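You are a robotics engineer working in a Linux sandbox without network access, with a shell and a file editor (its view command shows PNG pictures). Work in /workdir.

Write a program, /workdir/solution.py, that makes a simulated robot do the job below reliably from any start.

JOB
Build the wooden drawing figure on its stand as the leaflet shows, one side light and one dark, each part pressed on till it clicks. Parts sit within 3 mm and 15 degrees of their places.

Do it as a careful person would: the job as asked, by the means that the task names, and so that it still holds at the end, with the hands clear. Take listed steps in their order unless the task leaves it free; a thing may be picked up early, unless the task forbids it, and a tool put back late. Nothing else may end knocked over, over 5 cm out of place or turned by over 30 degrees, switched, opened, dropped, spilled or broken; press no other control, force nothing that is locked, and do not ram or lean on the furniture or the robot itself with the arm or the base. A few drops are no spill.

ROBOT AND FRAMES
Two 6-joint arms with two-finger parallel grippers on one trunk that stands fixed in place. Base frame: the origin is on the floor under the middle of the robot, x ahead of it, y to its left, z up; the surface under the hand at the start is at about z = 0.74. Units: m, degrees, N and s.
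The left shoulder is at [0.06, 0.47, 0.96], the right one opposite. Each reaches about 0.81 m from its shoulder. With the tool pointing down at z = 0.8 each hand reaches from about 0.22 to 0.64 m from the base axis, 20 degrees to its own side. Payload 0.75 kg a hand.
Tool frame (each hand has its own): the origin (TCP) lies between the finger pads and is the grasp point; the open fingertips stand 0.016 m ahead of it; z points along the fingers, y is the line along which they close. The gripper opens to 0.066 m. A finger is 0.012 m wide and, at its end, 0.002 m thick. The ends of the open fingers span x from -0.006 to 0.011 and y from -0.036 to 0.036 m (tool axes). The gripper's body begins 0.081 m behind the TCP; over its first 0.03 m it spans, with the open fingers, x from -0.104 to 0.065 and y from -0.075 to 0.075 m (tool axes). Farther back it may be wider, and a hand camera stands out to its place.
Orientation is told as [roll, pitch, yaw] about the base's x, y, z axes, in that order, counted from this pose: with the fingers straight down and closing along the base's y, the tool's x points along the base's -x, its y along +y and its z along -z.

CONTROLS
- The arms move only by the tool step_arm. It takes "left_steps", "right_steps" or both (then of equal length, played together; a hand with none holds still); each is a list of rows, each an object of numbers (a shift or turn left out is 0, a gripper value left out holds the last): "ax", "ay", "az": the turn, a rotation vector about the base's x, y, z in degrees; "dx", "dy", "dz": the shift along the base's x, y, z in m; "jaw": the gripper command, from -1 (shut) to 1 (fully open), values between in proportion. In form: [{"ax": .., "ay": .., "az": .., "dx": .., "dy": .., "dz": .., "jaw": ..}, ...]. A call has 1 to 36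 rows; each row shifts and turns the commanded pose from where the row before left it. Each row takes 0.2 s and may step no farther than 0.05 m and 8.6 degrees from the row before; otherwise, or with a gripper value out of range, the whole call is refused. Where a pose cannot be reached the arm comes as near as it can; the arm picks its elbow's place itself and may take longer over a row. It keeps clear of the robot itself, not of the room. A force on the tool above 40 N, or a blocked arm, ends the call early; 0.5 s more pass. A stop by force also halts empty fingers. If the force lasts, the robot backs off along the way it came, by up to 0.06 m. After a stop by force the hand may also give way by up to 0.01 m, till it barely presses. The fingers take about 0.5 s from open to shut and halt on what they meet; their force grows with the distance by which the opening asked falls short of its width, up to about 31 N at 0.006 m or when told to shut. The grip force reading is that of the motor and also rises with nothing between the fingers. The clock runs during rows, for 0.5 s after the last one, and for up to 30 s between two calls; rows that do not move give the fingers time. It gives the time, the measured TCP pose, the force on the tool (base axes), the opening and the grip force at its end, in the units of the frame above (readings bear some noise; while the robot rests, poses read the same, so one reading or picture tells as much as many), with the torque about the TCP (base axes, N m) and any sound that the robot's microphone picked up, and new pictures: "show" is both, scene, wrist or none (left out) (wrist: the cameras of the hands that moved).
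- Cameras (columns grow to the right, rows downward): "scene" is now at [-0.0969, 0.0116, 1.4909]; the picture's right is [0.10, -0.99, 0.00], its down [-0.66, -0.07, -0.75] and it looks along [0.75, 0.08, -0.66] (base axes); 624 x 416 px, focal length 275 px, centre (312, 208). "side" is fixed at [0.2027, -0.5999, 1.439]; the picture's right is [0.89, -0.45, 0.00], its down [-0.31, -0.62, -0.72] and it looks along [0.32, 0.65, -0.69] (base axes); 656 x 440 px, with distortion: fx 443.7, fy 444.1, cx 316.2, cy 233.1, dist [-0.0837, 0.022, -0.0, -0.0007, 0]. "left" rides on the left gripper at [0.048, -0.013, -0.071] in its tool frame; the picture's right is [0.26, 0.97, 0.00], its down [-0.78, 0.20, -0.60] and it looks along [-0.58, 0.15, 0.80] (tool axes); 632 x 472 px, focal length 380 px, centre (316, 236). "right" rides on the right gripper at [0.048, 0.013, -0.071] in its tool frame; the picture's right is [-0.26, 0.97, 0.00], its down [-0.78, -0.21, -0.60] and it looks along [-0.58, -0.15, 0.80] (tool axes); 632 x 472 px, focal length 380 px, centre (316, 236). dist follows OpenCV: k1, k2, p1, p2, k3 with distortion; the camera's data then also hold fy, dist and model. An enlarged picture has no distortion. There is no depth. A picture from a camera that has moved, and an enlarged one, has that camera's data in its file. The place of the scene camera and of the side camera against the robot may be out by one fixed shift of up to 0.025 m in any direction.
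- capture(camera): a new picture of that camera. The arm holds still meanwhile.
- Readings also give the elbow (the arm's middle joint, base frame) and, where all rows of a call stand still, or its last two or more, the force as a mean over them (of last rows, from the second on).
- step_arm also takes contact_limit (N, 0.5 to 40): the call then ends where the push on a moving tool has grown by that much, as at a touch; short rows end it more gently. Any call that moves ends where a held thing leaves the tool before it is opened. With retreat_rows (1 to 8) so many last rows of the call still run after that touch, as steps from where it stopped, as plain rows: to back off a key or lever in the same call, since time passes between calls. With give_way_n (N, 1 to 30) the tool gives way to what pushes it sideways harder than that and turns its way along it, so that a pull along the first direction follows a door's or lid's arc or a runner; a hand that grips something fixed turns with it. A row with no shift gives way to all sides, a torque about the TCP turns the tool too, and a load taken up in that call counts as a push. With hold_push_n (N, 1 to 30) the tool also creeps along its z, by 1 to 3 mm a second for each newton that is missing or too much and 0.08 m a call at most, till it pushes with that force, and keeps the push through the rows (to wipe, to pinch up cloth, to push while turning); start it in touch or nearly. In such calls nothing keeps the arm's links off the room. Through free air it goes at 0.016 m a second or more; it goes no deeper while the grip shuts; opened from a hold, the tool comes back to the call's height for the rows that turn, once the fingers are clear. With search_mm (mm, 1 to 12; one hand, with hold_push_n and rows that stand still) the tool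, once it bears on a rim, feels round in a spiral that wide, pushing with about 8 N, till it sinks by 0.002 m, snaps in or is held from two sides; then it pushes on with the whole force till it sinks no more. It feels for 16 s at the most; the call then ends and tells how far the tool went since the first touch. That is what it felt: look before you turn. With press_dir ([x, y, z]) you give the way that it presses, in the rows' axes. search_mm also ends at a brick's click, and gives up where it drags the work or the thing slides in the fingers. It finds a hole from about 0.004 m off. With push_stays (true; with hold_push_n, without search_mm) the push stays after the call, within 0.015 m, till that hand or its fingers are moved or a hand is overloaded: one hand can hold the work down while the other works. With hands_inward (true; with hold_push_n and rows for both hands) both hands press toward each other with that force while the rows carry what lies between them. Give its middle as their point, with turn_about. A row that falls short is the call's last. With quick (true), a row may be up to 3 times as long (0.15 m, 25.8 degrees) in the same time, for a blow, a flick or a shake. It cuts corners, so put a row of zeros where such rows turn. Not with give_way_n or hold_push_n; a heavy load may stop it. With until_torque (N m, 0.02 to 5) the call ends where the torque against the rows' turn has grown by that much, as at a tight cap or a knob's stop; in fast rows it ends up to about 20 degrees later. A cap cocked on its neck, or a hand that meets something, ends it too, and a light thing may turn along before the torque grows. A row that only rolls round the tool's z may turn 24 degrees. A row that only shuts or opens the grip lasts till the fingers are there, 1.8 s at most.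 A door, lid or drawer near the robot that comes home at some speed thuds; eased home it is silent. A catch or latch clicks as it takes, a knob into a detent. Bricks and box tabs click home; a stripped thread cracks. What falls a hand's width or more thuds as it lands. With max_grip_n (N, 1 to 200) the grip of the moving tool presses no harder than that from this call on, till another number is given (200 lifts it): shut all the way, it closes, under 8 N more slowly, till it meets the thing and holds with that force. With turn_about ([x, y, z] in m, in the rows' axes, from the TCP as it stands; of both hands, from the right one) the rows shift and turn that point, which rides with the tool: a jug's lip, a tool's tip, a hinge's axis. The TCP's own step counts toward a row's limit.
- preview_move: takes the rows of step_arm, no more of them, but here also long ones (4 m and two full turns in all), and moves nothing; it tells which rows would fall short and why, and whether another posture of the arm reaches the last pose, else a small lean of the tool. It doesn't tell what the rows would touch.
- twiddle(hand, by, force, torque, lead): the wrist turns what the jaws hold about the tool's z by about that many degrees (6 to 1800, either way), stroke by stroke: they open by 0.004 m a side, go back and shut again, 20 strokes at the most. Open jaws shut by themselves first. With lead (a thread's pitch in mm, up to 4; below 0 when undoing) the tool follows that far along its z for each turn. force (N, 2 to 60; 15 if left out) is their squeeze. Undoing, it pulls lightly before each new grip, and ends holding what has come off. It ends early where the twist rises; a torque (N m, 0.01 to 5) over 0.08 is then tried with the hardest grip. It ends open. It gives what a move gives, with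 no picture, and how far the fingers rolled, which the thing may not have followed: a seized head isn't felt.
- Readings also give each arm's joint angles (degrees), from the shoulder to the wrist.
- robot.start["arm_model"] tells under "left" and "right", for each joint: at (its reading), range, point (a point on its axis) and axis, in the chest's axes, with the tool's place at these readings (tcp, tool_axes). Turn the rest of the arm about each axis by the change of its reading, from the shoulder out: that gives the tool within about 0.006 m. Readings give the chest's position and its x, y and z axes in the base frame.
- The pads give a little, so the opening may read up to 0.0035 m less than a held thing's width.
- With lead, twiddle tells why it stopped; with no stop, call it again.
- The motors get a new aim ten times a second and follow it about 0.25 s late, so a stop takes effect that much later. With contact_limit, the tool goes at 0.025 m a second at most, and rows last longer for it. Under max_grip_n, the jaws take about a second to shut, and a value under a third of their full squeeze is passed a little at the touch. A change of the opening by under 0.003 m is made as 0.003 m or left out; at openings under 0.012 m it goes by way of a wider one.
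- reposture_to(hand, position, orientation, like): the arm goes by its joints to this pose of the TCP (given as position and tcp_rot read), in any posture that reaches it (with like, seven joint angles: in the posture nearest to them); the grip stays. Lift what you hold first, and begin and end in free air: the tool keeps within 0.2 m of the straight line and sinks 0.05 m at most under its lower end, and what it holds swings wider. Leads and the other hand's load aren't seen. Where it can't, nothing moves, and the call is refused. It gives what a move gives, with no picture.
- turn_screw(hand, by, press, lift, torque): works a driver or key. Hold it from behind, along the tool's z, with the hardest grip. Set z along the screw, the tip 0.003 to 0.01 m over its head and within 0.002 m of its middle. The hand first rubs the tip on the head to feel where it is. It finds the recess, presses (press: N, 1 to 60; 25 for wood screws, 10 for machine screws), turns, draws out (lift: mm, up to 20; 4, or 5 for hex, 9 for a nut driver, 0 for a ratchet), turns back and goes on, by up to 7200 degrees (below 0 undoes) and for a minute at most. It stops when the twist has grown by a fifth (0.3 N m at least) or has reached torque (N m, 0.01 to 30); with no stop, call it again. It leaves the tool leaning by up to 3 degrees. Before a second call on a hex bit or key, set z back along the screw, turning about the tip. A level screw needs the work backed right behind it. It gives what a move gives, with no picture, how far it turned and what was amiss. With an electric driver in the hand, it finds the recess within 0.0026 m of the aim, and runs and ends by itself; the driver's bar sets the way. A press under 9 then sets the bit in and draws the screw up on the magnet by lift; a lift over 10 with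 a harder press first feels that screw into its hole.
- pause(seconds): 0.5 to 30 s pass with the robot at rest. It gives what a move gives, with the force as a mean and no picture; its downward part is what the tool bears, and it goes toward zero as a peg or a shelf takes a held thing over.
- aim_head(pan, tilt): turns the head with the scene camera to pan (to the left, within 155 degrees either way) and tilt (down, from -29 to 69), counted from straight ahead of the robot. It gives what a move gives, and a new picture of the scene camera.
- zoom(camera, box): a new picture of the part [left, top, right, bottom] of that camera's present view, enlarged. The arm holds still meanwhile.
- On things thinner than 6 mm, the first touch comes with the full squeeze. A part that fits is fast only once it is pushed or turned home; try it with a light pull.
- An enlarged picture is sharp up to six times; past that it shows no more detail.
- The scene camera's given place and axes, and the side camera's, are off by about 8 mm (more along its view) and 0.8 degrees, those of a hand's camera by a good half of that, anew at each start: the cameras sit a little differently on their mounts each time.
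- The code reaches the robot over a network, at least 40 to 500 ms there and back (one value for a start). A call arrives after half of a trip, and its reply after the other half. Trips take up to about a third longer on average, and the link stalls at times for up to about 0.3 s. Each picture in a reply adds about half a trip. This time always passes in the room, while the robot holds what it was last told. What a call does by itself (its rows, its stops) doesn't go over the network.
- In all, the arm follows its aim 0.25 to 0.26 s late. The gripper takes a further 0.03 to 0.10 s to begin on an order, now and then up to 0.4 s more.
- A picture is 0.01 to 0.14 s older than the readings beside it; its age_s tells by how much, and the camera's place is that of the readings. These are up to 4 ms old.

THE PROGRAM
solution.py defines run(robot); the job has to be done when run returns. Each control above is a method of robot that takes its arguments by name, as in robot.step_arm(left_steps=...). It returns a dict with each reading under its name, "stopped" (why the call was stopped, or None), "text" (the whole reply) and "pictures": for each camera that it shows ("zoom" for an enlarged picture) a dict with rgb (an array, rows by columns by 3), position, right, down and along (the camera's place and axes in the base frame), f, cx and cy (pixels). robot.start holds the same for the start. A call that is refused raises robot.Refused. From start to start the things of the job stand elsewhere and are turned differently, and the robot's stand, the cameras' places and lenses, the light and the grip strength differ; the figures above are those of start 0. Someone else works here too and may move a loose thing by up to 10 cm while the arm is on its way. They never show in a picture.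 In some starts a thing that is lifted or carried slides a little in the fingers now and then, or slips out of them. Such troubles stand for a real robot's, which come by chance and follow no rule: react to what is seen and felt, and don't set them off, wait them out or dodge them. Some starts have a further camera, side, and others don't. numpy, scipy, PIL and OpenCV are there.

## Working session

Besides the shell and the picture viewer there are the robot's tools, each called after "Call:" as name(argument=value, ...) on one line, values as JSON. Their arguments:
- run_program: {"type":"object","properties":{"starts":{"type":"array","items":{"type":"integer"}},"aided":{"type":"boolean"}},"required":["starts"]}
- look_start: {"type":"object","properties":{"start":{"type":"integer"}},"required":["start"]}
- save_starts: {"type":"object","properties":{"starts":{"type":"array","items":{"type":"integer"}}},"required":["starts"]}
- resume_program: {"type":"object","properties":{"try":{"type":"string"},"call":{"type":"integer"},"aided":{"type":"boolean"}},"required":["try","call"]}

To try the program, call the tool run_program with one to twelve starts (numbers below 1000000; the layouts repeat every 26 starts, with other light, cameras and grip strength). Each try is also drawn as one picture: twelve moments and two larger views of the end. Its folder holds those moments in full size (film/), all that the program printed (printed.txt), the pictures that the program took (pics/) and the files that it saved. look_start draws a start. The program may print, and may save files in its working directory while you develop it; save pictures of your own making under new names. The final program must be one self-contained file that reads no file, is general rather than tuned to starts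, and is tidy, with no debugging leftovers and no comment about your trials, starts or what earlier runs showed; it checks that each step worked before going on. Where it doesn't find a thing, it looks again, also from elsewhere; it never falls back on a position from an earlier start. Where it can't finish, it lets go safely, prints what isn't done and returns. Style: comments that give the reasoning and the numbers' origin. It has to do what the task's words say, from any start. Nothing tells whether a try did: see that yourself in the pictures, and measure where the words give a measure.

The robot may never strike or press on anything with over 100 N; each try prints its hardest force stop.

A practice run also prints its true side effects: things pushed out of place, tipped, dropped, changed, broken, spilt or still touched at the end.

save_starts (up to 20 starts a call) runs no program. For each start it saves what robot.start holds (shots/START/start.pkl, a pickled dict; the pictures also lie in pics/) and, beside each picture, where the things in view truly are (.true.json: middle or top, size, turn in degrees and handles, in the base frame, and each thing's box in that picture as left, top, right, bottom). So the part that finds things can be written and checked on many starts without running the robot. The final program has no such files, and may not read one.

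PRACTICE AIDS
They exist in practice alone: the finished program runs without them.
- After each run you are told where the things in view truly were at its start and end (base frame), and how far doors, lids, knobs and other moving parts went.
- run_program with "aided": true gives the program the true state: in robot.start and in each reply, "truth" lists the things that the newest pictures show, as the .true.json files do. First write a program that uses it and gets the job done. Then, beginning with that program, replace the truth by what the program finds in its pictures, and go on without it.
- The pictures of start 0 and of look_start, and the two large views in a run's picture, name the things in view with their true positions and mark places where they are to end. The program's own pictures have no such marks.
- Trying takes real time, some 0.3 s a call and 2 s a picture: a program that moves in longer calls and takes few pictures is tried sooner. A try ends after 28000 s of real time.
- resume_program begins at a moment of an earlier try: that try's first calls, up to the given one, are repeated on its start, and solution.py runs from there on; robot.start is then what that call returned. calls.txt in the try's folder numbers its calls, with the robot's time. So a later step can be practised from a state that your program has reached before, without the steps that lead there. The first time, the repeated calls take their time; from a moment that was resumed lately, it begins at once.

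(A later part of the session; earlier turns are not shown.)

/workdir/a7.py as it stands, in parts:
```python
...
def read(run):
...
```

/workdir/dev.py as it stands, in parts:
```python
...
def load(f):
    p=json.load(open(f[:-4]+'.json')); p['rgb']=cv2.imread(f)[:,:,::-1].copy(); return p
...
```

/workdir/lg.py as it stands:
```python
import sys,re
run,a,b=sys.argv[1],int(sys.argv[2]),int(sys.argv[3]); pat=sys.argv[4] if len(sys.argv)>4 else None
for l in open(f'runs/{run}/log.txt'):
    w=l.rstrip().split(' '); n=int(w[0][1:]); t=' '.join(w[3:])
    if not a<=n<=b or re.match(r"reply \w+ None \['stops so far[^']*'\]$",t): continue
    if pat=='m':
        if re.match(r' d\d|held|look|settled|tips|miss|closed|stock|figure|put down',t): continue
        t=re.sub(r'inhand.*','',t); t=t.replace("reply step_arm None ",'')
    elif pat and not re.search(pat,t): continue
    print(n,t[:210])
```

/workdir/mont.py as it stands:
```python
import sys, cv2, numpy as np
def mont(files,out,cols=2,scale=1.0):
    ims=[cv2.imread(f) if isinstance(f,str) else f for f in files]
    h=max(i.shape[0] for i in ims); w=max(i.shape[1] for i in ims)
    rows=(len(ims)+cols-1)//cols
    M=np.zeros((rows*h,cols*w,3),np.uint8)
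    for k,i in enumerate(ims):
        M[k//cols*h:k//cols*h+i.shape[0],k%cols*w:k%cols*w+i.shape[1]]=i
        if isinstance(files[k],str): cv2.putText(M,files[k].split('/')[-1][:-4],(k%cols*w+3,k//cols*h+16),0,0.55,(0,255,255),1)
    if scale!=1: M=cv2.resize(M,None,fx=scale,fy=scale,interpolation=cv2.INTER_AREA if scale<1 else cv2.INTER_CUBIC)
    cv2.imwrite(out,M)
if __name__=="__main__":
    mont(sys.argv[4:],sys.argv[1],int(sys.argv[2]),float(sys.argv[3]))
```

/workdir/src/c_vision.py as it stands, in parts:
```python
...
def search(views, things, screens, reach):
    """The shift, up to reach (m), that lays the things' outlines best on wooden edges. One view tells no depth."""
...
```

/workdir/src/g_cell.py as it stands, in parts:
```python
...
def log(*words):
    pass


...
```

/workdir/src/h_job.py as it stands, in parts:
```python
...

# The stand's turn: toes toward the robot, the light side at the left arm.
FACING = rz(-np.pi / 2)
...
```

```bash
cd /workdir && cat src/b_shapes.py && ls runs/ | tail -20
```

```text
# ---------------------------------------------------------------------------
# Shapes
# ---------------------------------------------------------------------------
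# Sizes are in mm, measured from the outlines in close-up pictures. A part's frame has its origin
# at the mouth of its hole and z up along the figure; x runs from the light side to the dark one,
# and the toes point along -y. Turned pieces are given as (height, radius).

PROFILES = {
    "pin": [(0, 2.0), (6.6, 2.0), (8, 1.0)],
    "shin ball": [(0, 5.8), (2, 6.9), (4.5, 7.1), (6.8, 6.75), (9.5, 5.2)],
    "shin": [(9.7, 5.9), (10.6, 6.2), (29, 8.0), (41.4, 8.9), (51.4, 8.3), (56, 6.4)],
    "thigh ball": [(0, 6.6), (2.3, 8), (5.5, 8.4), (8.1, 7.9), (11.2, 6.1)],
    "thigh": [(10.9, 6.3), (11.9, 7.9), (32.2, 10.1), (46, 11.1), (57, 10.5), (62, 8.2)],
    "upper arm ball": [(0, 6.5), (2.6, 8), (5.5, 8.3), (8, 7.9), (10.7, 6.4)],
    "upper arm": [(11, 6.9), (12, 9.1), (44.5, 7.2), (48, 5.8)],
    "forearm ball": [(0, 5.4), (2, 6.5), (4.2, 6.8), (6.5, 6.4), (8.7, 5.1)],
    "forearm": [(8.8, 5.3), (9.8, 6.5), (33, 5.65), (36, 4.4)],
    "hand ball": [(0, 5.4), (2, 6.5), (4.2, 6.8), (6.5, 6.4), (9.6, 5), (12.8, 3.9)],
    "hand": [(10, 6.5), (16, 9.1), (24, 9.45), (31.9, 7.5), (36, 3.4)],
    "hips": [(0, 29.2), (3.2, 31), (11.9, 31), (24, 27), (32.3, 19.7)],
    "chest ball": [(0, 10), (4, 12.3), (7.8, 13), (12.5, 12.3), (16, 9.7)],
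    "chest": [(15, 17.3), (18.2, 21), (41, 26.7), (55, 28.6), (61.6, 26.1), (64, 13)],
    "shoulder": [(42.5, 3.6), (45, 7.7), (47.2, 9.5), (52.8, 11.2), (58, 10.4), (59.5, 8)],
    "head ball": [(0, 5.8), (2.2, 7.1), (4.9, 7.6), (7.4, 7.3), (10, 5.7)],
    "head": [(8.6, 6.1), (15.2, 10.1), (19, 12.3), (28, 14.55), (35.7, 14), (42.6, 10.3), (46, 4)],
    "stand": [(0, 55), (14.7, 55), (18, 51.7)],
    "rod": [(18, 2.5), (160, 2.5), (162, 1.6)],
}
# Depth over width of the pieces that are oval.
OVAL = {"hand": 0.51, "hips": 0.54, "chest": 0.57}
# Corners (half width, y, height) of a foot and of its print on the stand.
FOOT = [(5.1, 11.8, 0), (7.7, 6.6, 0), (8.4, -17.6, 0), (5.7, -28.4, 0), (0.6, -31.3, 0),
        (5.6, 12, 0.9), (8.4, 6.7, 1), (9.05, -18, 1), (6.2, -29, 1), (0.7, -32, 1),
        (5.6, 12, 14), (8.4, 6.7, 13.9), (9.05, -18, 11.8), (6.2, -29, 9.6), (0.7, -32, 9.1),
        (4.35, 9.7, 16), (6.7, 5.4, 16), (7.1, -17.5, 14.1), (3.75, -29.2, 11.7)]
PRINT = [(6.5, 13, 18.1), (9.5, 6.3, 18.1), (10.3, -18.2, 18.1), (7.3, -30, 18.1), (0.4, -33.5, 18.1)]
LEGS, SHOULDERS, PIN = 19.0, 37.5, 8.0
# The board that the kit lies on: its size, and its parking pins as (across, along) from its middle.
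BOARD = (250, 600, 9)
BOARD_PINS = ([(9, s * v) for s in (-1, 1) for v in (110, 185, 255)]
              + [(-70, s * v) for s in (-1, 1) for v in (185, 255)] + [(86, -135), (86, 221)])
TABLE = 0.74
FLOOR = TABLE + BOARD[2] * MM


class Piece:
    """A convex piece: its corners, its faces' planes, and what it looks like."""

    def __init__(self, corners, stuff):
        self.points, self.stuff = np.asarray(corners, float) * MM, stuff
        planes = ConvexHull(self.points, qhull_options="QJ").equations
        self.planes = planes[np.unique(planes.round(3), axis=0, return_index=True)[1]]

    def outside(self, points):
        """How far points lie outside, at least (below 0: inside)."""
        return (points @ self.planes[:, :3].T + self.planes[:, 3]).max(-1)


def turned(name, stuff, x=0.0, z=0.0):
    height, radius = np.array(PROFILES[name], float).T[..., None]
    around = np.linspace(0, 2 * np.pi, int(np.clip(radius.max() * 4, 12, 56)) // 4 * 4, endpoint=False)
    rings = [x + radius * np.cos(around), radius * OVAL.get(name, 1) * np.sin(around), z + height + 0 * around]
    return Piece(np.stack(rings, -1).reshape(-1, 3), stuff)


def mirrored(corners, stuff, x=0.0):
    return Piece(np.vstack([corners, np.multiply(corners, (-1, 1, 1))]) + (x, 0, 0), stuff)


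def box(xs, ys, zs, stuff="black"):
    return Piece(list(itertools.product(xs, ys, zs)), stuff)


def kind_of(name):
    return name.replace("light ", "").replace("dark ", "")


def height_of(name):
    """Where a part's pin begins (mm)."""
    return 16 if "foot" in name else PROFILES[kind_of(name)][-1][0]


def pieces_of(name):
    kind, wood, top = kind_of(name), "dark" if "dark" in name else "light", height_of(name)
    if kind == "stand":
        return [turned("stand", wood), turned("rod", "metal"),
                mirrored(PRINT, "cream", -LEGS), turned("pin", "metal", -LEGS, top),
                mirrored(PRINT, "dark", LEGS), turned("pin", "metal", LEGS, top)]
    out = [mirrored(FOOT, wood)] if kind == "foot" else [turned(k, wood) for k in (kind, kind + " ball") if k in PROFILES]
    if kind not in ("hand", "head"):
        out.append(turned("pin", "metal", 0, top))
    if kind == "chest":
        for x, stuff in ((-SHOULDERS, "light"), (SHOULDERS, "dark")):
            out += [turned("shoulder", stuff, x), turned("pin", "metal", x, height_of("shoulder"))]
    return out


class Thing:
    """Rigid pieces with a pose."""

    def __init__(self, name, T, pieces=None):
        self.name, self.T = name, T
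        self.pieces = pieces or SHAPES[name]
        self.points = np.vstack([piece.points for piece in self.pieces])
        solid = np.vstack([piece.points for piece in self.pieces if piece.stuff != "metal"])
        self.middle = (solid.min(0) + solid.max(0)) / 2
        self.score, self.seen, self.merit = 0.0, 0, 0.0

    @property
    def centre(self):
        return apply(self.T, self.middle)


def both(*kinds):
    return [shade + kind for kind in kinds for shade in ("light ", "dark ")]


# The leaflet's order.
ORDER = ["stand"] + both("foot", "shin", "thigh") + ["hips", "chest", "head"] + both("upper arm", "forearm", "hand")
SHAPES = {name: pieces_of(name) for name in ORDER}


# What each kind is pressed onto.
BEARERS = {"foot": "stand", "shin": "foot", "thigh": "shin", "hips": "thigh", "chest": "hips", "head": "chest",
           "upper arm": "chest", "forearm": "upper arm", "hand": "forearm"}


def bearers_of(name):
    other = "dark" if "light" in name else "light" if "dark" in name else "neither"
    return [below for below in ORDER if kind_of(below) == BEARERS.get(kind_of(name)) and other not in below]


def seat_of(name):
    """A part's place in the stand's frame."""
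    if name == "stand":
        return np.eye(4)
    kind, below = kind_of(name), bearers_of(name)[0]
    x = (SHOULDERS if "arm" in kind or kind == "hand" else LEGS) * (("dark" in name) - ("light" in name))
    return shift(x * MM, 0, seat_of(below)[2, 3] + height_of("shoulder" if kind == "upper arm" else below) * MM)


# A finger's edges, as (z, half width, distance beyond half the opening). Its middle lies at x = 2.4.
FINGER = [(16, 4.6, 0.1), (16, 5.7, 0.9), (-14, 14.5, 2.7), (-14, 11.6, 14.7), (-60, 30, 7), (-60, 28, 36)]
PADS = 2.4
# The rest of a hand, from its outline (x, z) and half width: rail, camera, bracket opposite the camera, wrist.
HAND_BODY = [Piece([(x, side * half, z) for x, z in outline for side in (-1, 1)], "black") for outline, half in (
    ([(-38, -81), (30, -81), (30, -112), (-38, -112)], 75),
    ([(65, -83), (57, -70), (40, -79), (25, -88), (48, -93)], 24),
    ([(-106, -92), (-117, -116), (-74, -141), (-36, -138), (-36, -110)], 25),
    ([(-36, -112), (36, -112), (36, -235), (-36, -235)], 36))]


@functools.cache
def fingers(opening, edges=6):
    return [Piece([(PADS + s * half, side * (opening / MM / 2 + y), z) for z, half, y in FINGER[:edges] for s in (-1, 1)],
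                  "black") for side in (-1, 1)]


030_start4
030_start9
031_start16
031_start4
031_start9
032_start28
032_start30
032_start35
032_start37
033_start1
033_start7
034_start0
034_start28
034_start35
034_start37
035_start37
036_start13
036_start3
036_start37
036_start54
```

```bash
cd /workdir && python3 lg.py 036_start54 1000 1200 | cut -c1-200 | head -70
```

```text
1001 look right d385 daha:0.90 bo:0.90 [3.2 2.6 2.1] [-1.5 -0.1 2.7]
1001 stock doubtful [] MISSING ['light hand']
1003 look right d386 bo:0.90 [3.7 3.0 1.2] [-1.9 1.1 2.4]
1003 stock doubtful [] MISSING ['light hand']
1005 look right d387 bo:0.89 [5.3 3.5 3.0] [-2.2 0.8 2.6]
1005 stock doubtful [] MISSING ['light hand']
1008 look left d388 bo:0.89 [2.2 0.3 -0.6] [0.7 -1.3 -1.0]
1008 stock doubtful [] light hand:1.56 MISSING []
1008 STEP light hand left 15.10 True False [0.0 0.0] True [8.3 -0.0 -5.6] [5.6 0.0 8.3]
1011 look left d389 liha:0.61 [-9.0 0.7 7.3] [0.8 -2.0 -0.8]
1013 look left d390 liha:0.55 [-7.9 0.4 6.1] [1.2 -2.1 -0.9]
1015 look left d391 liha:0.17 [-7.9 0.4 6.1] [1.2 -2.1 -0.9]
1017 look left d392 liha:0.46 [-7.0 -2.0 4.9] [3.0 -2.8 -0.6]
1017 stock doubtful ['light hand'] light hand:1.67 MISSING []
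1017 STEP light hand left 8.06 True False [0.0 0.0] True [8.3 -0.0 -5.6] [-5.6 -0.0 -8.3]
1020 look left d393 liha:0.89 bo:0.93 [-4.3 4.9 -2.3] [1.3 1.8 -0.7]
1022 look left d394 liha:0.92 bo:0.88 [-3.2 5.1 -1.3] [1.1 1.9 -0.9]
1024 look left d395 liha:0.93 bo:0.87 [-2.3 5.2 -0.3] [0.9 2.0 -0.9]
1026 miss [0.3 -0.3 -0.2] [-0.2 0.5 -0.5] tips 0.20 lean [15.7 -24.7 0.0]
1027 closed 5 18.10 16.90
1028 closed 16 17.80 16.90
1030 held d396 liha:0.86 [-2.3 0.0 0.6] [0.2 2.8 -0.8] 17.80 1
1031 figure d397 st:0.68 lifo:0.40 dafo:0.57 lish:0.57 dash:0.81 lith:0.85 dath:0.84 hi:0.75 ch:0.74 he:0.67 liupar:0.62 daupar:0.78 lifa:0.71 dafa:0.79 None 0.70 [436.5 2.1 751.9] [-0.4 0.1 -90.1]
1034 look left d398 bo:0.87 [-0.3 -5.0 -1.1] [0.3 -0.4 -0.8]
1036 look right d399 lifa:0.68 dafa:0.78 bo:0.92 [10.6 -9.0 -2.7] [-0.1 -2.2 3.1]
1037 held d400 liha:0.87 [-0.0 -0.0 0.0] [0.1 0.1 -0.1] 17.80 1
1039  d401 hi:0.00 ch:0.12 he:0.32 liupar:0.56 daupar:0.32 lifa:0.59 dafa:0.70 liha:0.89
1039  d402 hi:0.00 ch:0.12 he:0.32 liupar:0.56 daupar:0.32 lifa:0.59 dafa:0.70 liha:0.89
1039  d403 hi:0.00 ch:0.12 he:0.32 liupar:0.56 daupar:0.32 lifa:0.59 dafa:0.70 liha:0.89
1039 sight [-6.5 -29.6 52.5] [-0.1 -0.3 1.4] inhand [-0.0 -0.0 -0.0] [-0.2 0.1 -0.2] off [2.0 -2.0 1.5] [0.2 -0.7 -1.1] site [434.9 2.0 751.9] [-0.4 0.1 -90.7]
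1048 held d404 liha:0.84 [0.0 0.0 0.0] [-0.0 0.0 0.0] 17.80 1
1050  d405 ch:0.58 he:0.39 liupar:0.50 daupar:0.82 lifa:0.46 dafa:0.73 liha:0.89
1050  d406 ch:0.58 he:0.39 liupar:0.50 daupar:0.82 lifa:0.46 dafa:0.73 liha:0.89
1050  d407 ch:0.58 he:0.39 liupar:0.50 daupar:0.82 lifa:0.46 dafa:0.73 liha:0.89
1050 sight [-1.7 -0.0 12.2] [-0.2 0.3 -0.0] inhand [0.0 -0.0 -0.0] [-0.2 -0.3 -0.1] off [1.8 -2.3 0.0] [0.4 -0.4 -1.2] site [434.6 1.8 752.0] [-0.4 0.1 -90.6]
1051 settled True False 0.42
1052 dip [-0.4 0.8 7.6] [-3.0 7.2 0.7]
1053 down [0.1 0.4 6.0] [-1.3 3.7 6.5]
1054 push 3 [0.8 1.2 4.8] [-2.8 3.3 6.4] 17.80
1055 held d408 liha:0.83 [-1.5 -0.1 -1.8] [-1.9 -2.2 2.8] 17.80 2
1057  d409 ch:0.63 he:0.28 liupar:0.44 daupar:0.83 lifa:0.45 dafa:0.38 liha:0.87
1057  d410 ch:0.63 he:0.28 liupar:0.44 daupar:0.83 lifa:0.45 dafa:0.38 liha:0.87
1057  d411 ch:0.63 he:0.28 liupar:0.44 daupar:0.83 lifa:0.45 dafa:0.38 liha:0.87
1057 sight [-0.2 1.2 6.5] [2.7 4.0 -0.6] inhand [-0.1 0.0 0.1] [-0.1 -0.0 -0.0] off [1.8 -1.7 -0.2] [1.0 -0.3 -2.5] site [435.5 1.8 751.9] [-0.4 0.1 -90.1]
1059 push 3 [-0.3 2.5 7.0] [-5.3 9.5 6.1] 17.50
1060 push 6 [0.3 3.4 7.0] [-2.3 5.3 10.8] 17.50
1061 push 9 [3.1 1.7 -12.3] [-2.2 3.8 5.6] 7.40
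1062 push 12 [3.3 1.6 -12.4] [-1.1 3.4 9.6] 7.40
1063 push 15 [3.1 1.9 -12.5] [-2.9 6.8 12.5] 7.40
1064 eased [4.1 1.7 -11.9] [-5.1 11.4 -1.2]
1065 held d412 liha:0.48 [-11.4 -0.8 1.4] [0.4 23.4 1.9] 7.40 10
1067  d413 ch:0.58 he:0.30 liupar:0.46 daupar:0.78 lifa:0.82 dafa:0.16 liha:0.27
1067  d414 ch:0.58 he:0.30 liupar:0.46 daupar:0.78 lifa:0.82 dafa:0.16 liha:0.27
1067  d415 ch:0.58 he:0.30 liupar:0.46 daupar:0.78 lifa:0.82 dafa:0.16 liha:0.27
1068 held d416 liha:0.45 [-0.0 -0.0 0.0] [0.0 0.2 0.0] 7.40 1
1070  d417 ch:0.36 he:0.20 liupar:0.47 daupar:0.56 lifa:0.74 dafa:0.77 liha:0.25
1070  d418 ch:0.36 he:0.20 liupar:0.47 daupar:0.56 lifa:0.74 dafa:0.77 liha:0.25
1070  d419 ch:0.36 he:0.20 liupar:0.47 daupar:0.56 lifa:0.74 dafa:0.77 liha:0.25
1072 reply step_arm None ['heard: thud', 'stops so far: 2, the hardest at 40 N']
1074 SETBACK the light hand and its seat don't show where they should
```

```bash
cd /workdir && cat > t21.py <<'E'
import re,glob,numpy as np
# distribution of scores in first sights
for run in sorted(glob.glob('runs/03[246]_*')):
    L=open(run+'/log.txt').read().split('\n'); out=[]; first=False
    for i,l in enumerate(L):
        w=l.split(' ')
        if len(w)<4: continue
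        if w[3]=='STEP': first=True
        if w[3]=='sight' and first:
            first=False
            m=re.findall(r'\[([^\]]*)\]',l)[0]
            sc=re.findall(r'(\w+):([\d.]+)',L[i-1])
            out.append('%s %s=%s/%.2f [%s]'%(w[0],sc[-1][0] if sc else '',sc[-1][1] if sc else '',np.mean([float(s[1]) for s in sc[:-1]]) if len(sc)>1 else 0,' '.join('%.0f'%float(x) for x in m.split())))
    print(run[5:],' | '.join(out))
E
python3 t21.py | cut -c1-900
```

```text
032_start28 
032_start30 c50 lifo=0.79/0.61 [4 -40 56] | c123 dafo=0.80/0.46 [2 -25 64] | c220 dafo=0.80/0.42 [-0 -27 58] | c333 dafo=0.64/0.67 [0 -30 54] | c402 lish=0.66/0.52 [-31 0 50] | c461 dash=0.82/0.60 [42 -0 44] | c514 lith=0.71/0.55 [-37 -3 44] | c574 dath=0.85/0.63 [39 -2 46] | c643 hi=0.79/0.62 [-8 -42 42] | c713 ch=0.76/0.74 [30 -10 59] | c753 he=0.65/0.77 [-32 -3 54] | c795 liupar=0.65/0.78 [-33 -2 54] | c870 daupar=0.80/0.61 [37 -7 48] | c925 lifa=0.72/0.46 [-39 -1 46] | c977 dafa=0.81/0.51 [41 -2 33] | c1048 liha=0.87/0.41 [2 -41 31] | c1156 daha=0.84/0.70 [-10 -36 18]
032_start35 c74 lifo=0.74/0.85 [-1 -28 49] | c147 dafo=0.69/0.56 [2 -29 59] | c229 lish=0.64/0.56 [-40 -1 44] | c291 dash=0.51/0.56 [35 -6 49] | c357 lith=0.71/0.59 [-42 4 31] | c439 lith=0.55/0.60 [-35 -1 46] | c487 dath=0.82/0.59 [39 3 38] | c554 hi=0.76/0.56 [-0 -46 37] | c675 hi=0.70/0.52 [-6 -36 37]
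032_start37 
034_start0 
034_start28 
034_start35 c75 lifo=0.73/0.77 [1 -30 48] | c151 dafo=0.71/0.54 [1 -31 57] | c213 lish=0.83/0.55 [-40 1 41] | c258 dash=0.52/0.61 [34 -8 46] | c303 lith=0.59/0.62 [-39 4 31] | c348 dath=0.82/0.64 [38 2 39] | c394 hi=0.67/0.56 [-1 -41 30] | c458 ch=0.76/0.54 [33 -6 52] | c503 he=0.63/0.77 [-35 -15 44] | c553 liupar=0.81/0.54 [-28 -5 60] | c592 daupar=0.83/0.69 [36 -4 36]
034_start37 
036_start13 c162 lifo=0.52/0.47 [14 -19 32] | c251 lifo=0.63/0.79 [-2 -44 75] | c353 dafo=0.70/0.57 [-4 -27 55] | c427 lish=0.84/0.62 [-41 4 36] | c467 dash=0.75/0.48 [35 3 50] | c509 lith=0.85/0.63 [-39 -0 39] | c552 dath=0.69/0.70 [38 2 29] | c598 hi=0.72/0.65 [-3 -40 35] | c665 ch=0.66/0.84 [29 1 70] | c701 he=0.58/0.76 [-32 -4 55] | c752 liupar=0.66/0.82 [-38 0 48] | c792 daupar=0.66/0.79 [36 -6 45] | c843 lifa=0.71/0.56 [-42 -1 43] | c898 dafa=0.56/0.82 [37 -4 48] | c947 liha=0.85/0.81 [-4 -38 21] | c993 daha=0.94/0.82 [2 -35 50]
036_start3 c248 lifo=0.50/0.51 [5 -23 25]
036_start37 c238 lifo=0.78/0.81 [1 -29 59] | c309 dafo=0.73/0.66 [0 -32 58] | c350 lish=0.70/0.60 [-33 -4 36] | c396 dash=0.79/0.62 [38 -0 52] | c442 lith=0.72/0.62 [-37 -3 47] | c485 dath=0.83/0.55 [38 -4 37] | c533 hi=0.76/0.65 [2 -42 34]
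036_start54 c261 lifo=0.71/0.72 [4 -31 53] | c309 dafo=0.71/0.53 [3 -28 51] | c379 lish=0.61/0.54 [-34 4 44] | c422 dash=0.64/0.65 [33 -1 49] | c462 lith=0.54/0.61 [-31 19 31] | c506 dath=0.70/0.61 [29 -0 62] | c550 hi=0.70/0.65 [-1 -41 29] | c600 ch=0.67/0.85 [-27 -0 60] | c652 he=0.74/0.77 [-34 -3 46] | c722 liupar=0.72/0.78 [-38 1 41] | c764 daupar=0.74/0.76 [7 -35 26] | c808 lifa=0.84/0.74 [-41 -2 28] | c849 dafa=0.71/0.76 [38 -0 50] | c1039 liha=0.89/0.37 [-6 -30 52]
```

```bash
cd /workdir && cd runs/036_start54 && python3 ../../mont.py ../../v/a.png 3 0.8 d401.jpg d402.jpg d403.jpg d405.jpg d406.jpg d407.jpg d409.jpg d410.jpg d411.jpg
```

```text
(no output)
```

View /workdir/v/a.png

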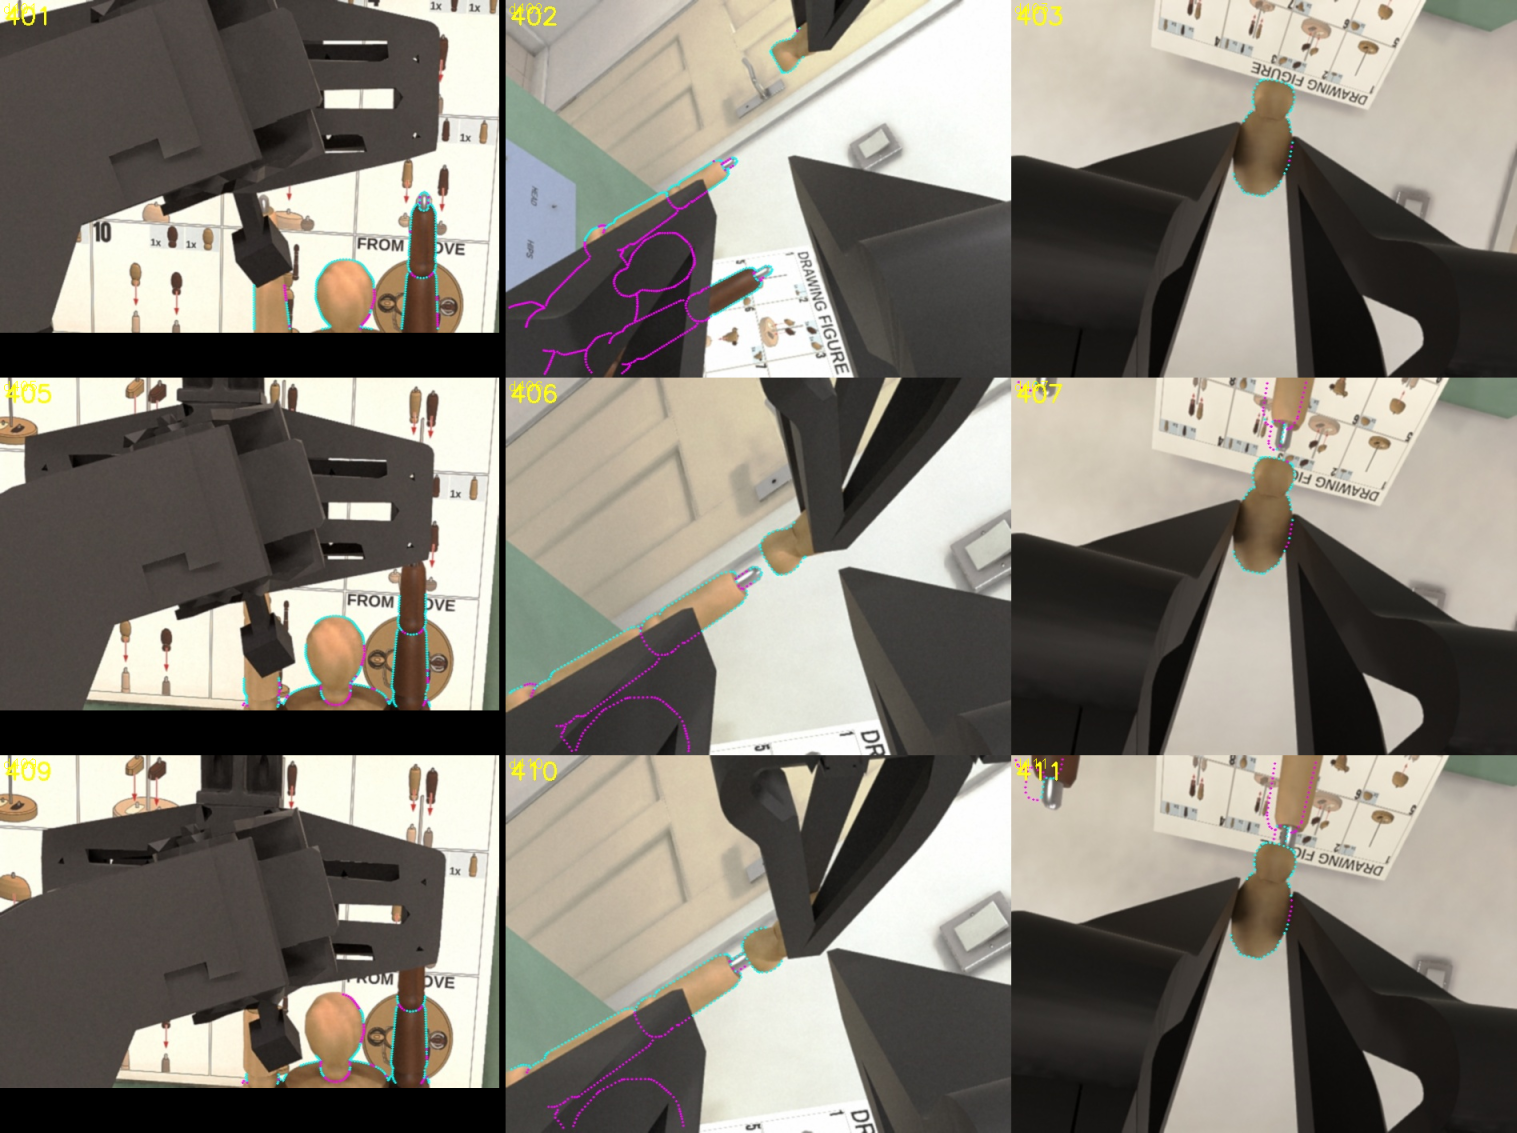

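```bash
cd /workdir && nproc && tail -qn1 runs/036_*/log.txt | cut -c1-60 && cat > t22.py <<'E'
import re,glob,numpy as np,json
# presses: heights at each force
for run in sorted(glob.glob('runs/03[246]_*')):
    out=[];cur='';name=''
    for l in open(run+'/log.txt'):
        w=l.split(' ')
        if len(w)<4: continue
        if w[3]=='STEP': name=''.join(x[:2] for x in l.split('STEP ')[1].split(' ')[:2])
        if w[3]=='push': cur+=' %s:%s'%(w[4],re.findall(r'\[([^\]]*)\]',l)[0].split()[2])
        if 'snap' in l and 'reply' in l: cur+='*'
        if w[3]=='sight' and cur: cur+=' s%s'%re.findall(r'\[([^\]]*)\]',l)[0].split()[2]
        if w[3] in('BUILT','SETBACK') and cur:
            if re.search(r' 6:[4-9]\.',cur): out.append(name+cur+' '+w[3][0])
            cur=''
    print(run[5:],*out,sep='\n    ')
E
python3 t22.py | cut -c1-250; grep -h "SETBACK" runs/03[0-6]_*/log.txt | cut -d' ' -f5- | sed 's/light //;s/dark //;s/left arm/arm/;s/right arm/arm/' | cut -c1-110 | sort | uniq -c | sort -rn | head -30
```

```text
2
c1056 2855s 269p check d443 st:0.73 lifo:0.41 dafo:0.44 lish
c370 1073s 186p SETBACK the light foot is not to be seen
c578 1666s 208p SETBACK no hand can take the chest
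c1074 2572s 299p SETBACK the light hand and its seat don't s
032_start28
032_start30
032_start35
032_start37
034_start0
034_start28
034_start35
034_start37
036_start13
036_start3
036_start37
036_start54
    liha 3:4.8 s6.5 3:7.0 6:7.0 9:-12.3 12:-12.4 15:-12.5 S
      8 no hand can take the foot
      6 the arm was stopped (out of reach)
      3 the arm was stopped (stopped in row 6 (left hand): the held thing left the tool; the commanded pose is now the
      3 no hand can take the chest
      2 the hips doesn't find its pin
      2 the foot is not to be seen
      2 the foot doesn't find its pin
      2 the foot and its seat don't show where they should
      2 the fingers closed to 0 mm on the hand, not to 32
      2 the arm was stopped (stopped in row 3 (right hand): the held thing left the tool; the commanded pose is now th
      2 the arm was stopped (stopped in row 3 (right hand): the force on the tool passed its limit at 40 N (the readin
      2 the arm has no clear way
      1 the upper arm doesn't click
      1 the upper arm and its seat don't show where they should
      1 the thigh doesn't find its pin
      1 the stand is not to be seen
      1 the stand has left the fingers
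      1 the hand is not to be seen
      1 the hand and its seat don't show where they should
      1 the foot sits too far askew in the fingers
      1 the foot has left the fingers
      1 the fingers closed to 8 mm on the hand, not to 17
      1 the fingers closed to 55 mm on the hips, not to 60
      1 the fingers closed to 39 mm on the chest, not to 46
      1 the fingers closed to 21 mm on the chest, not to 47
      1 the fingers closed to 0 mm on the foot, not to 43
      1 the fingers closed to 0 mm on the foot, not to 42
      1 the arm was stopped (stopped in row 7 (right hand): the held thing left the tool; the commanded pose is now th
      1 the arm was stopped (stopped in row 6 (right hand): the force on the tool passed its limit at 61 N (the readin
      1 the arm was stopped (stopped in row 5 (right hand): the force on the tool passed its limit at 60 N (the readin
```

```bash
cd /workdir && ls shots | tr '\n' ' '; python3 - <<'E'
import json,glob,numpy as np
for s in range(20):
    fs=glob.glob(f'shots/{s}/pics/*scene*.true.json') or glob.glob(f'shots/{s}/*scene*.true.json')
    if not fs: print(s,'none'); continue
    d=json.load(open(fs[0]))
    if s==0: print(str(d)[:400])
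    things=d if isinstance(d,list) else d['things']
    out=[]
    for t in things:
        p=t.get('middle') or t.get('top')
        if p is None: continue
        r=np.hypot(p[0]-.06,abs(p[1])-.47)
        if r>0.66 and p[0]<.75: out.append('%s(%.2f,%.2f)r%.2f'%(t['name'],p[0],p[1],r))
    print(s,*out)
E
```

```text
0 1 10 11 12 13 14 15 16 17 18 19 2 26 27 28 29 3 30 31 32 33 34 35 36 37 38 39 4 40 41 42 43 44 45 5 6 7 8 9 {'time_s': 0.0, 'things': [{'name': 'weighted figure stand', 'centre': [0.429, 0.042, 0.83], 'size': [0.11, 0.11, 0.162], 'yaw': -4.0, 'tilt': 0, 'foot_top_z': [0.749, 0.911], 'box': [299, 232, 334, 281]}, {'name': 'light foot', 'centre': [0.331, 0.053, 0.758], 'size': [0.018, 0.044, 0.024], 'yaw': 141.0, 'tilt': 90, 'foot_top_z': [0.748, 0.767], 'box': [302, 285, 314, 299]}, {'name': 'light shin'
0
1
2
3
4
5
6
7
8
9
10
11
12
13
14
15
16
17
18
19
```

```bash
cd /workdir && python3 - <<'E'
import json,glob,numpy as np
for s in range(20):
    fs=glob.glob(f'shots/{s}/pics/*scene*.true.json') or glob.glob(f'shots/{s}/*scene*.true.json')
    things=json.load(open(fs[0]))['things']
    out=[]
    for t in things:
        p=t['centre']
        r=np.hypot(p[0]-.06,abs(p[1])-.47)
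        if r>0.66 and p[0]<.75 and max(t['size'])<.17: out.append('%s(%.2f,%.2f)r%.2f'%(t['name'].replace('weighted figure ',''),p[0],p[1],r))
    print(s,*out)
E
grep -n "held thing left" runs/03[0-6]_*/log.txt | grep SETBACK | cut -c1-70; python3 lg.py 036_start37 0 240 'STEP|SETB|closed|put|stock' | cut -c1-150 | head -50
```

```text
0 hips(0.59,0.07)r0.66
1 light foot(0.60,-0.06)r0.68
2 stand(0.63,-0.10)r0.68 hips(0.64,0.12)r0.68
3 hips(0.63,0.12)r0.67 light upper arm(0.65,-0.04)r0.73
4 light upper arm(0.59,0.02)r0.69 dark hand(0.61,0.10)r0.67
5 hips(0.61,-0.04)r0.69
6 light hand(0.62,0.10)r0.68
7 hips(0.56,-0.02)r0.67
8 hips(0.58,-0.01)r0.70
9 light upper arm(0.56,-0.03)r0.67
10 stand(0.58,0.03)r0.69
11 light foot(0.63,0.05)r0.71 hips(0.64,0.13)r0.67 chest(0.61,-0.04)r0.70
12
13
14
15 dark hand(0.58,0.02)r0.69
16 light foot(0.59,0.04)r0.68
17 hips(0.59,0.02)r0.70 light upper arm(0.60,-0.05)r0.68
18 light upper arm(0.62,-0.04)r0.71 dark hand(0.56,-0.01)r0.68
19
runs/032_start35/log.txt:402:c522 1857s 124p SETBACK the left arm was 
runs/032_start35/log.txt:471:c635 2260s 145p SETBACK the left arm was 
runs/032_start37/log.txt:55:c116 391s 92p SETBACK the left arm was sto
runs/032_start37/log.txt:87:c183 608s 127p SETBACK the left arm was st
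runs/034_start28/log.txt:234:c291 909s 190p SETBACK the right arm was 
runs/034_start37/log.txt:17:c27 161s 49p SETBACK the right arm was sto
runs/036_start37/log.txt:12:c18 143s 44p SETBACK the right arm was sto
9 stock doubtful [] head:1.79 chest:1.77 dark shin:1.77 light shin:1.76 light thigh:1.74 dark upper arm:1.73 dark thigh:1.72 hips:1.72 light upper arm
9 STEP chest right 28.50 False True [0.0 0.0] False [-6.7 3.6 -6.4] [4.8 -4.5 -7.5]
18 SETBACK the right arm was stopped (stopped in row 3 (right hand): the held thing left the tool; the commanded pose is now the measured one)
30 stock doubtful ['chest', 'light foot'] chest:1.76 stand:1.63 light foot:1.62 MISSING []
30 STEP hips left 18.01 False True [0.0 0.0] False [1.2 -7.1 -6.9] [-1.2 6.8 -7.2]
39 closed 5 40.30 41.67
40 closed 14 38.00 41.67
47 put down 1 [-0.7 -0.1 4.1] [-14.3 5.7 14.6]
51 stock doubtful ['light upper arm', 'light hand', 'hips'] hips:1.62 MISSING []
51 STEP dark foot left 22.32 False False [0.0 0.0] False [0.9 1.5 -9.8] [-4.9 -8.5 -1.7]
62 closed 5 43.00 42.88
63 closed 200 42.50 42.88
70 put down 1 [-1.2 1.1 -1.0] [-10.6 7.2 3.7]
74 STEP light foot left 58.62 False True [0.0 0.0] False [7.1 1.2 -6.9] [-6.8 -1.2 -7.2]
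85 closed 5 20.30 24.36
86 closed 8 20.30 24.36
93 put down 1 [-1.3 1.2 -2.3] [-8.1 9.1 3.8]
97 STEP stand left 1.14 True False [0.0 0.0] False [2.2 -1.3 -9.7] [-8.4 4.8 -2.6]
106 closed 5 5.00 4.48
107 closed 200 4.50 4.48
115 put down 1 [1.0 -2.5 7.9] [-11.9 16.9 -2.7]
127 stock doubtful ['dark thigh'] stand:1.73 dark thigh:1.71 MISSING []
127 STEP light foot left 25.27 False False [0.0 0.0] False [-1.3 -2.2 -9.7] [-4.8 -8.4 2.6]
138 closed 5 43.20 42.79
139 closed 200 42.50 42.79
146 put down 1 [-1.7 -0.9 -1.9] [-7.5 2.9 3.1]
150 STEP light foot left 11.97 False False [0.0 0.0] False [-0.0 -6.0 -8.0] [-0.0 -8.0 6.0]
161 closed 5 43.20 43.45
162 closed 200 42.50 43.45
169 put down 1 [-1.0 -0.2 -1.8] [-5.7 3.2 4.6]
173 STEP light foot left 7.94 True False [0.0 0.0] False [6.9 -0.0 -7.2] [-7.2 0.0 -6.9]
183 closed 5 17.50 17.49
184 closed 200 16.50 17.49
195 SETBACK the light foot and its seat don't show where they should
206 put down 1 [-1.2 0.6 0.1] [-9.1 6.6 6.4]
217 stock doubtful [] stand:1.73 MISSING []
217 STEP light foot left 12.27 True False [0.0 0.0] False [6.9 -0.0 -7.2] [-7.2 0.0 -6.9]
226 closed 5 17.30 17.49
227 closed 200 16.50 17.49
```

```bash
cd /workdir && python3 lg.py 036_start37 9 22 | cut -c1-170; python3 lg.py 036_start3 0 250 'STEP|SETB' | cut -c1-130; cd runs/036_start37 && python3 ../../mont.py ../../v/a.png 3 0.8 d003.jpg d004.jpg d005.jpg
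```

```text
9 stock doubtful [] head:1.79 chest:1.77 dark shin:1.77 light shin:1.76 light thigh:1.74 dark upper arm:1.73 dark thigh:1.72 hips:1.72 light upper arm:1.71 light hand:1.6
9 look left d001 he:0.92 lish:0.88 lith:0.81 hi:0.93 liupar:0.83 liha:0.88 lifa:0.74 bo:0.93 [2.4 -9.8 0.6] [-1.6 -0.4 -1.8]
9 look right d002 ch:0.91 dash:0.88 daupar:0.90 dath:0.89 liupar:0.83 daha:0.91 dafo:0.88 dafa:0.88 lifo:0.64 bo:0.95 [-2.2 -2.5 4.2] [-0.5 -2.7 0.8]
9 STEP chest right 28.50 False True [0.0 0.0] False [-6.7 3.6 -6.4] [4.8 -4.5 -7.5]
12 look right d003 ch:0.89 hi:0.18 [-8.4 10.1 2.8] [-2.5 -2.0 -0.3]
14 look right d004 ch:0.87 lifo:0.25 [-7.8 9.9 3.2] [-2.4 -2.2 -0.3]
16 look right d005 ch:0.91 [-7.7 9.9 4.1] [-2.4 -2.4 -0.4]
17 miss [-0.2 0.7 -1.0] [0.1 -0.1 0.1] tips 2.27 lean [7.9 -2.1 0.0]
18 reply step_arm stopped in row 3 (right hand): the held thing left the tool; the commanded pose is now the measured one ['stopped in row 3 (right hand): the held thing 
18 SETBACK the right arm was stopped (stopped in row 3 (right hand): the held thing left the tool; the commanded pose is now the measured one)
9 STEP chest right 9.13 False False [0.0 0.0] True [4.1 -7.2 -5.6] [-2.8 4.8 -8.3]
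30 STEP light forearm left 3.79 False False [0.0 0.0] False [-3.5 -6.0 -7.2] [3.6 6.2 -6.9]
53 STEP light upper arm right 47.28 False False [1.0 12.0] False [0.0 6.8 -7.3] [-0.0 -7.3 -6.8]
77 STEP hips left 23.85 False True [0.0 0.0] False [0.0 4.7 -8.8] [0.0 8.8 4.7]
99 STEP light foot left 20.22 False False [0.0 0.0] False [0.9 1.5 -9.8] [4.9 8.5 1.7]
122 STEP dark foot right 22.64 False False [0.0 0.0] False [0.0 0.0 -10.0] [10.0 -0.0 0.0]
147 STEP stand left 5.01 False False [0.0 0.0] False [-0.7 -2.5 -9.7] [2.5 9.3 -2.6]
177 STEP stand right 0.41 True False [0.0 0.0] False [2.2 1.3 -9.7] [-8.4 -4.8 -2.6]
206 STEP light foot left 11.44 False False [0.0 0.0] False [6.6 3.8 -6.4] [-5.6 -3.2 -7.7]
227 STEP light foot left 9.66 True False [0.0 0.0] False [6.9 0.0 -7.2] [-7.2 -0.0 -6.9]
```

View /workdir/v/a.png

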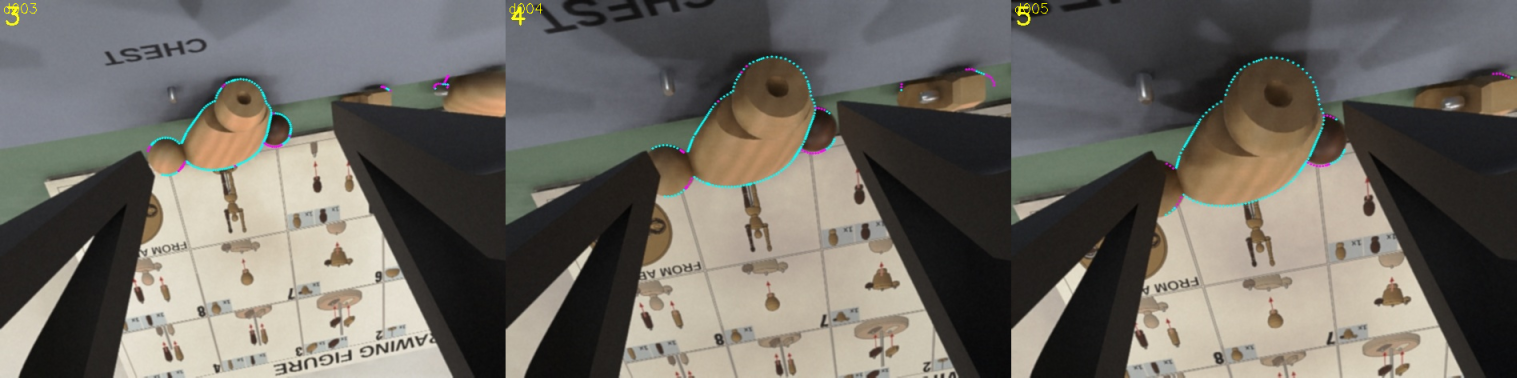

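```bash
cd /workdir && cp -r src src_ctx10 && cat sub.py && sed -n 1,30p src/a_geo.py && grep -n "search(" src/*.py && grep -n "^def " src/a_geo.py
```

```text
def sub(path, old, new, count=1):
    path='/workdir/src/'+path; s=open(path).read()
    assert old in s, (path, old[:70])
    open(path,'w').write(s.replace(old,new,count))
def between(path, a, b, new):
    path='/workdir/src/'+path; s=open(path).read()
    i=s.index(a); j=s.index(b,i) if b else len(s)
    open(path,'w').write(s[:i]+new+s[j:])
import collections
import functools
import itertools

import cv2
import numpy as np
from scipy.sparse.csgraph import dijkstra
from scipy.spatial import ConvexHull, KDTree
from scipy.spatial.transform import Rotation

MM = 1e-3
DEG = np.pi / 180
UP = np.array([0.0, 0.0, 1.0])
ORIGIN = np.zeros(3)
# Chance keeps a second try at something from being just like the first.
RANDOM = np.random.default_rng(0)


# ---------------------------------------------------------------------------
# Poses (4 x 4 matrices)
# ---------------------------------------------------------------------------

def unit(v):
    v = np.asarray(v, float)
    return v / (np.linalg.norm(v, axis=-1, keepdims=True) + 1e-12)


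def pose(rot=None, at=(0, 0, 0)):
    out = np.eye(4)
    if rot is not None:
src/c_vision.py:266:def search(views, things, screens, reach):
src/g_cell.py:201:                pixel = view.project(at + search([view], self.figure, [], 0.11))[0]
src/g_cell.py:285:            slack.move(np.r_[-search([view], things, [], reach) @ hand.T[:3, :3], 0, 0, 0])
src/i_work.py:181:                slack.move(np.r_[-search([view], self.figure, rig[1:], 0.012), 0, 0, 0])
src/i_work.py:183:            change = shift(*search(views, [part], [hand, body, *self.figure], reach))
23:def unit(v):
28:def pose(rot=None, at=(0, 0, 0)):
36:def shift(x=0.0, y=0.0, z=0.0):
40:def turn(vector, about=(0, 0, 0)):
46:def rx(angle):
50:def ry(angle):
54:def rz(angle):
58:def rotvec(T):
62:def inv(T):
66:def apply(T, points):
70:def frame(z, x, at=(0, 0, 0)):
77:def swing(a, b):
83:def angle(a, b):
87:def gap(A, B):
92:def alike(A, B, degrees):
97:def blend(A, B, share):
```

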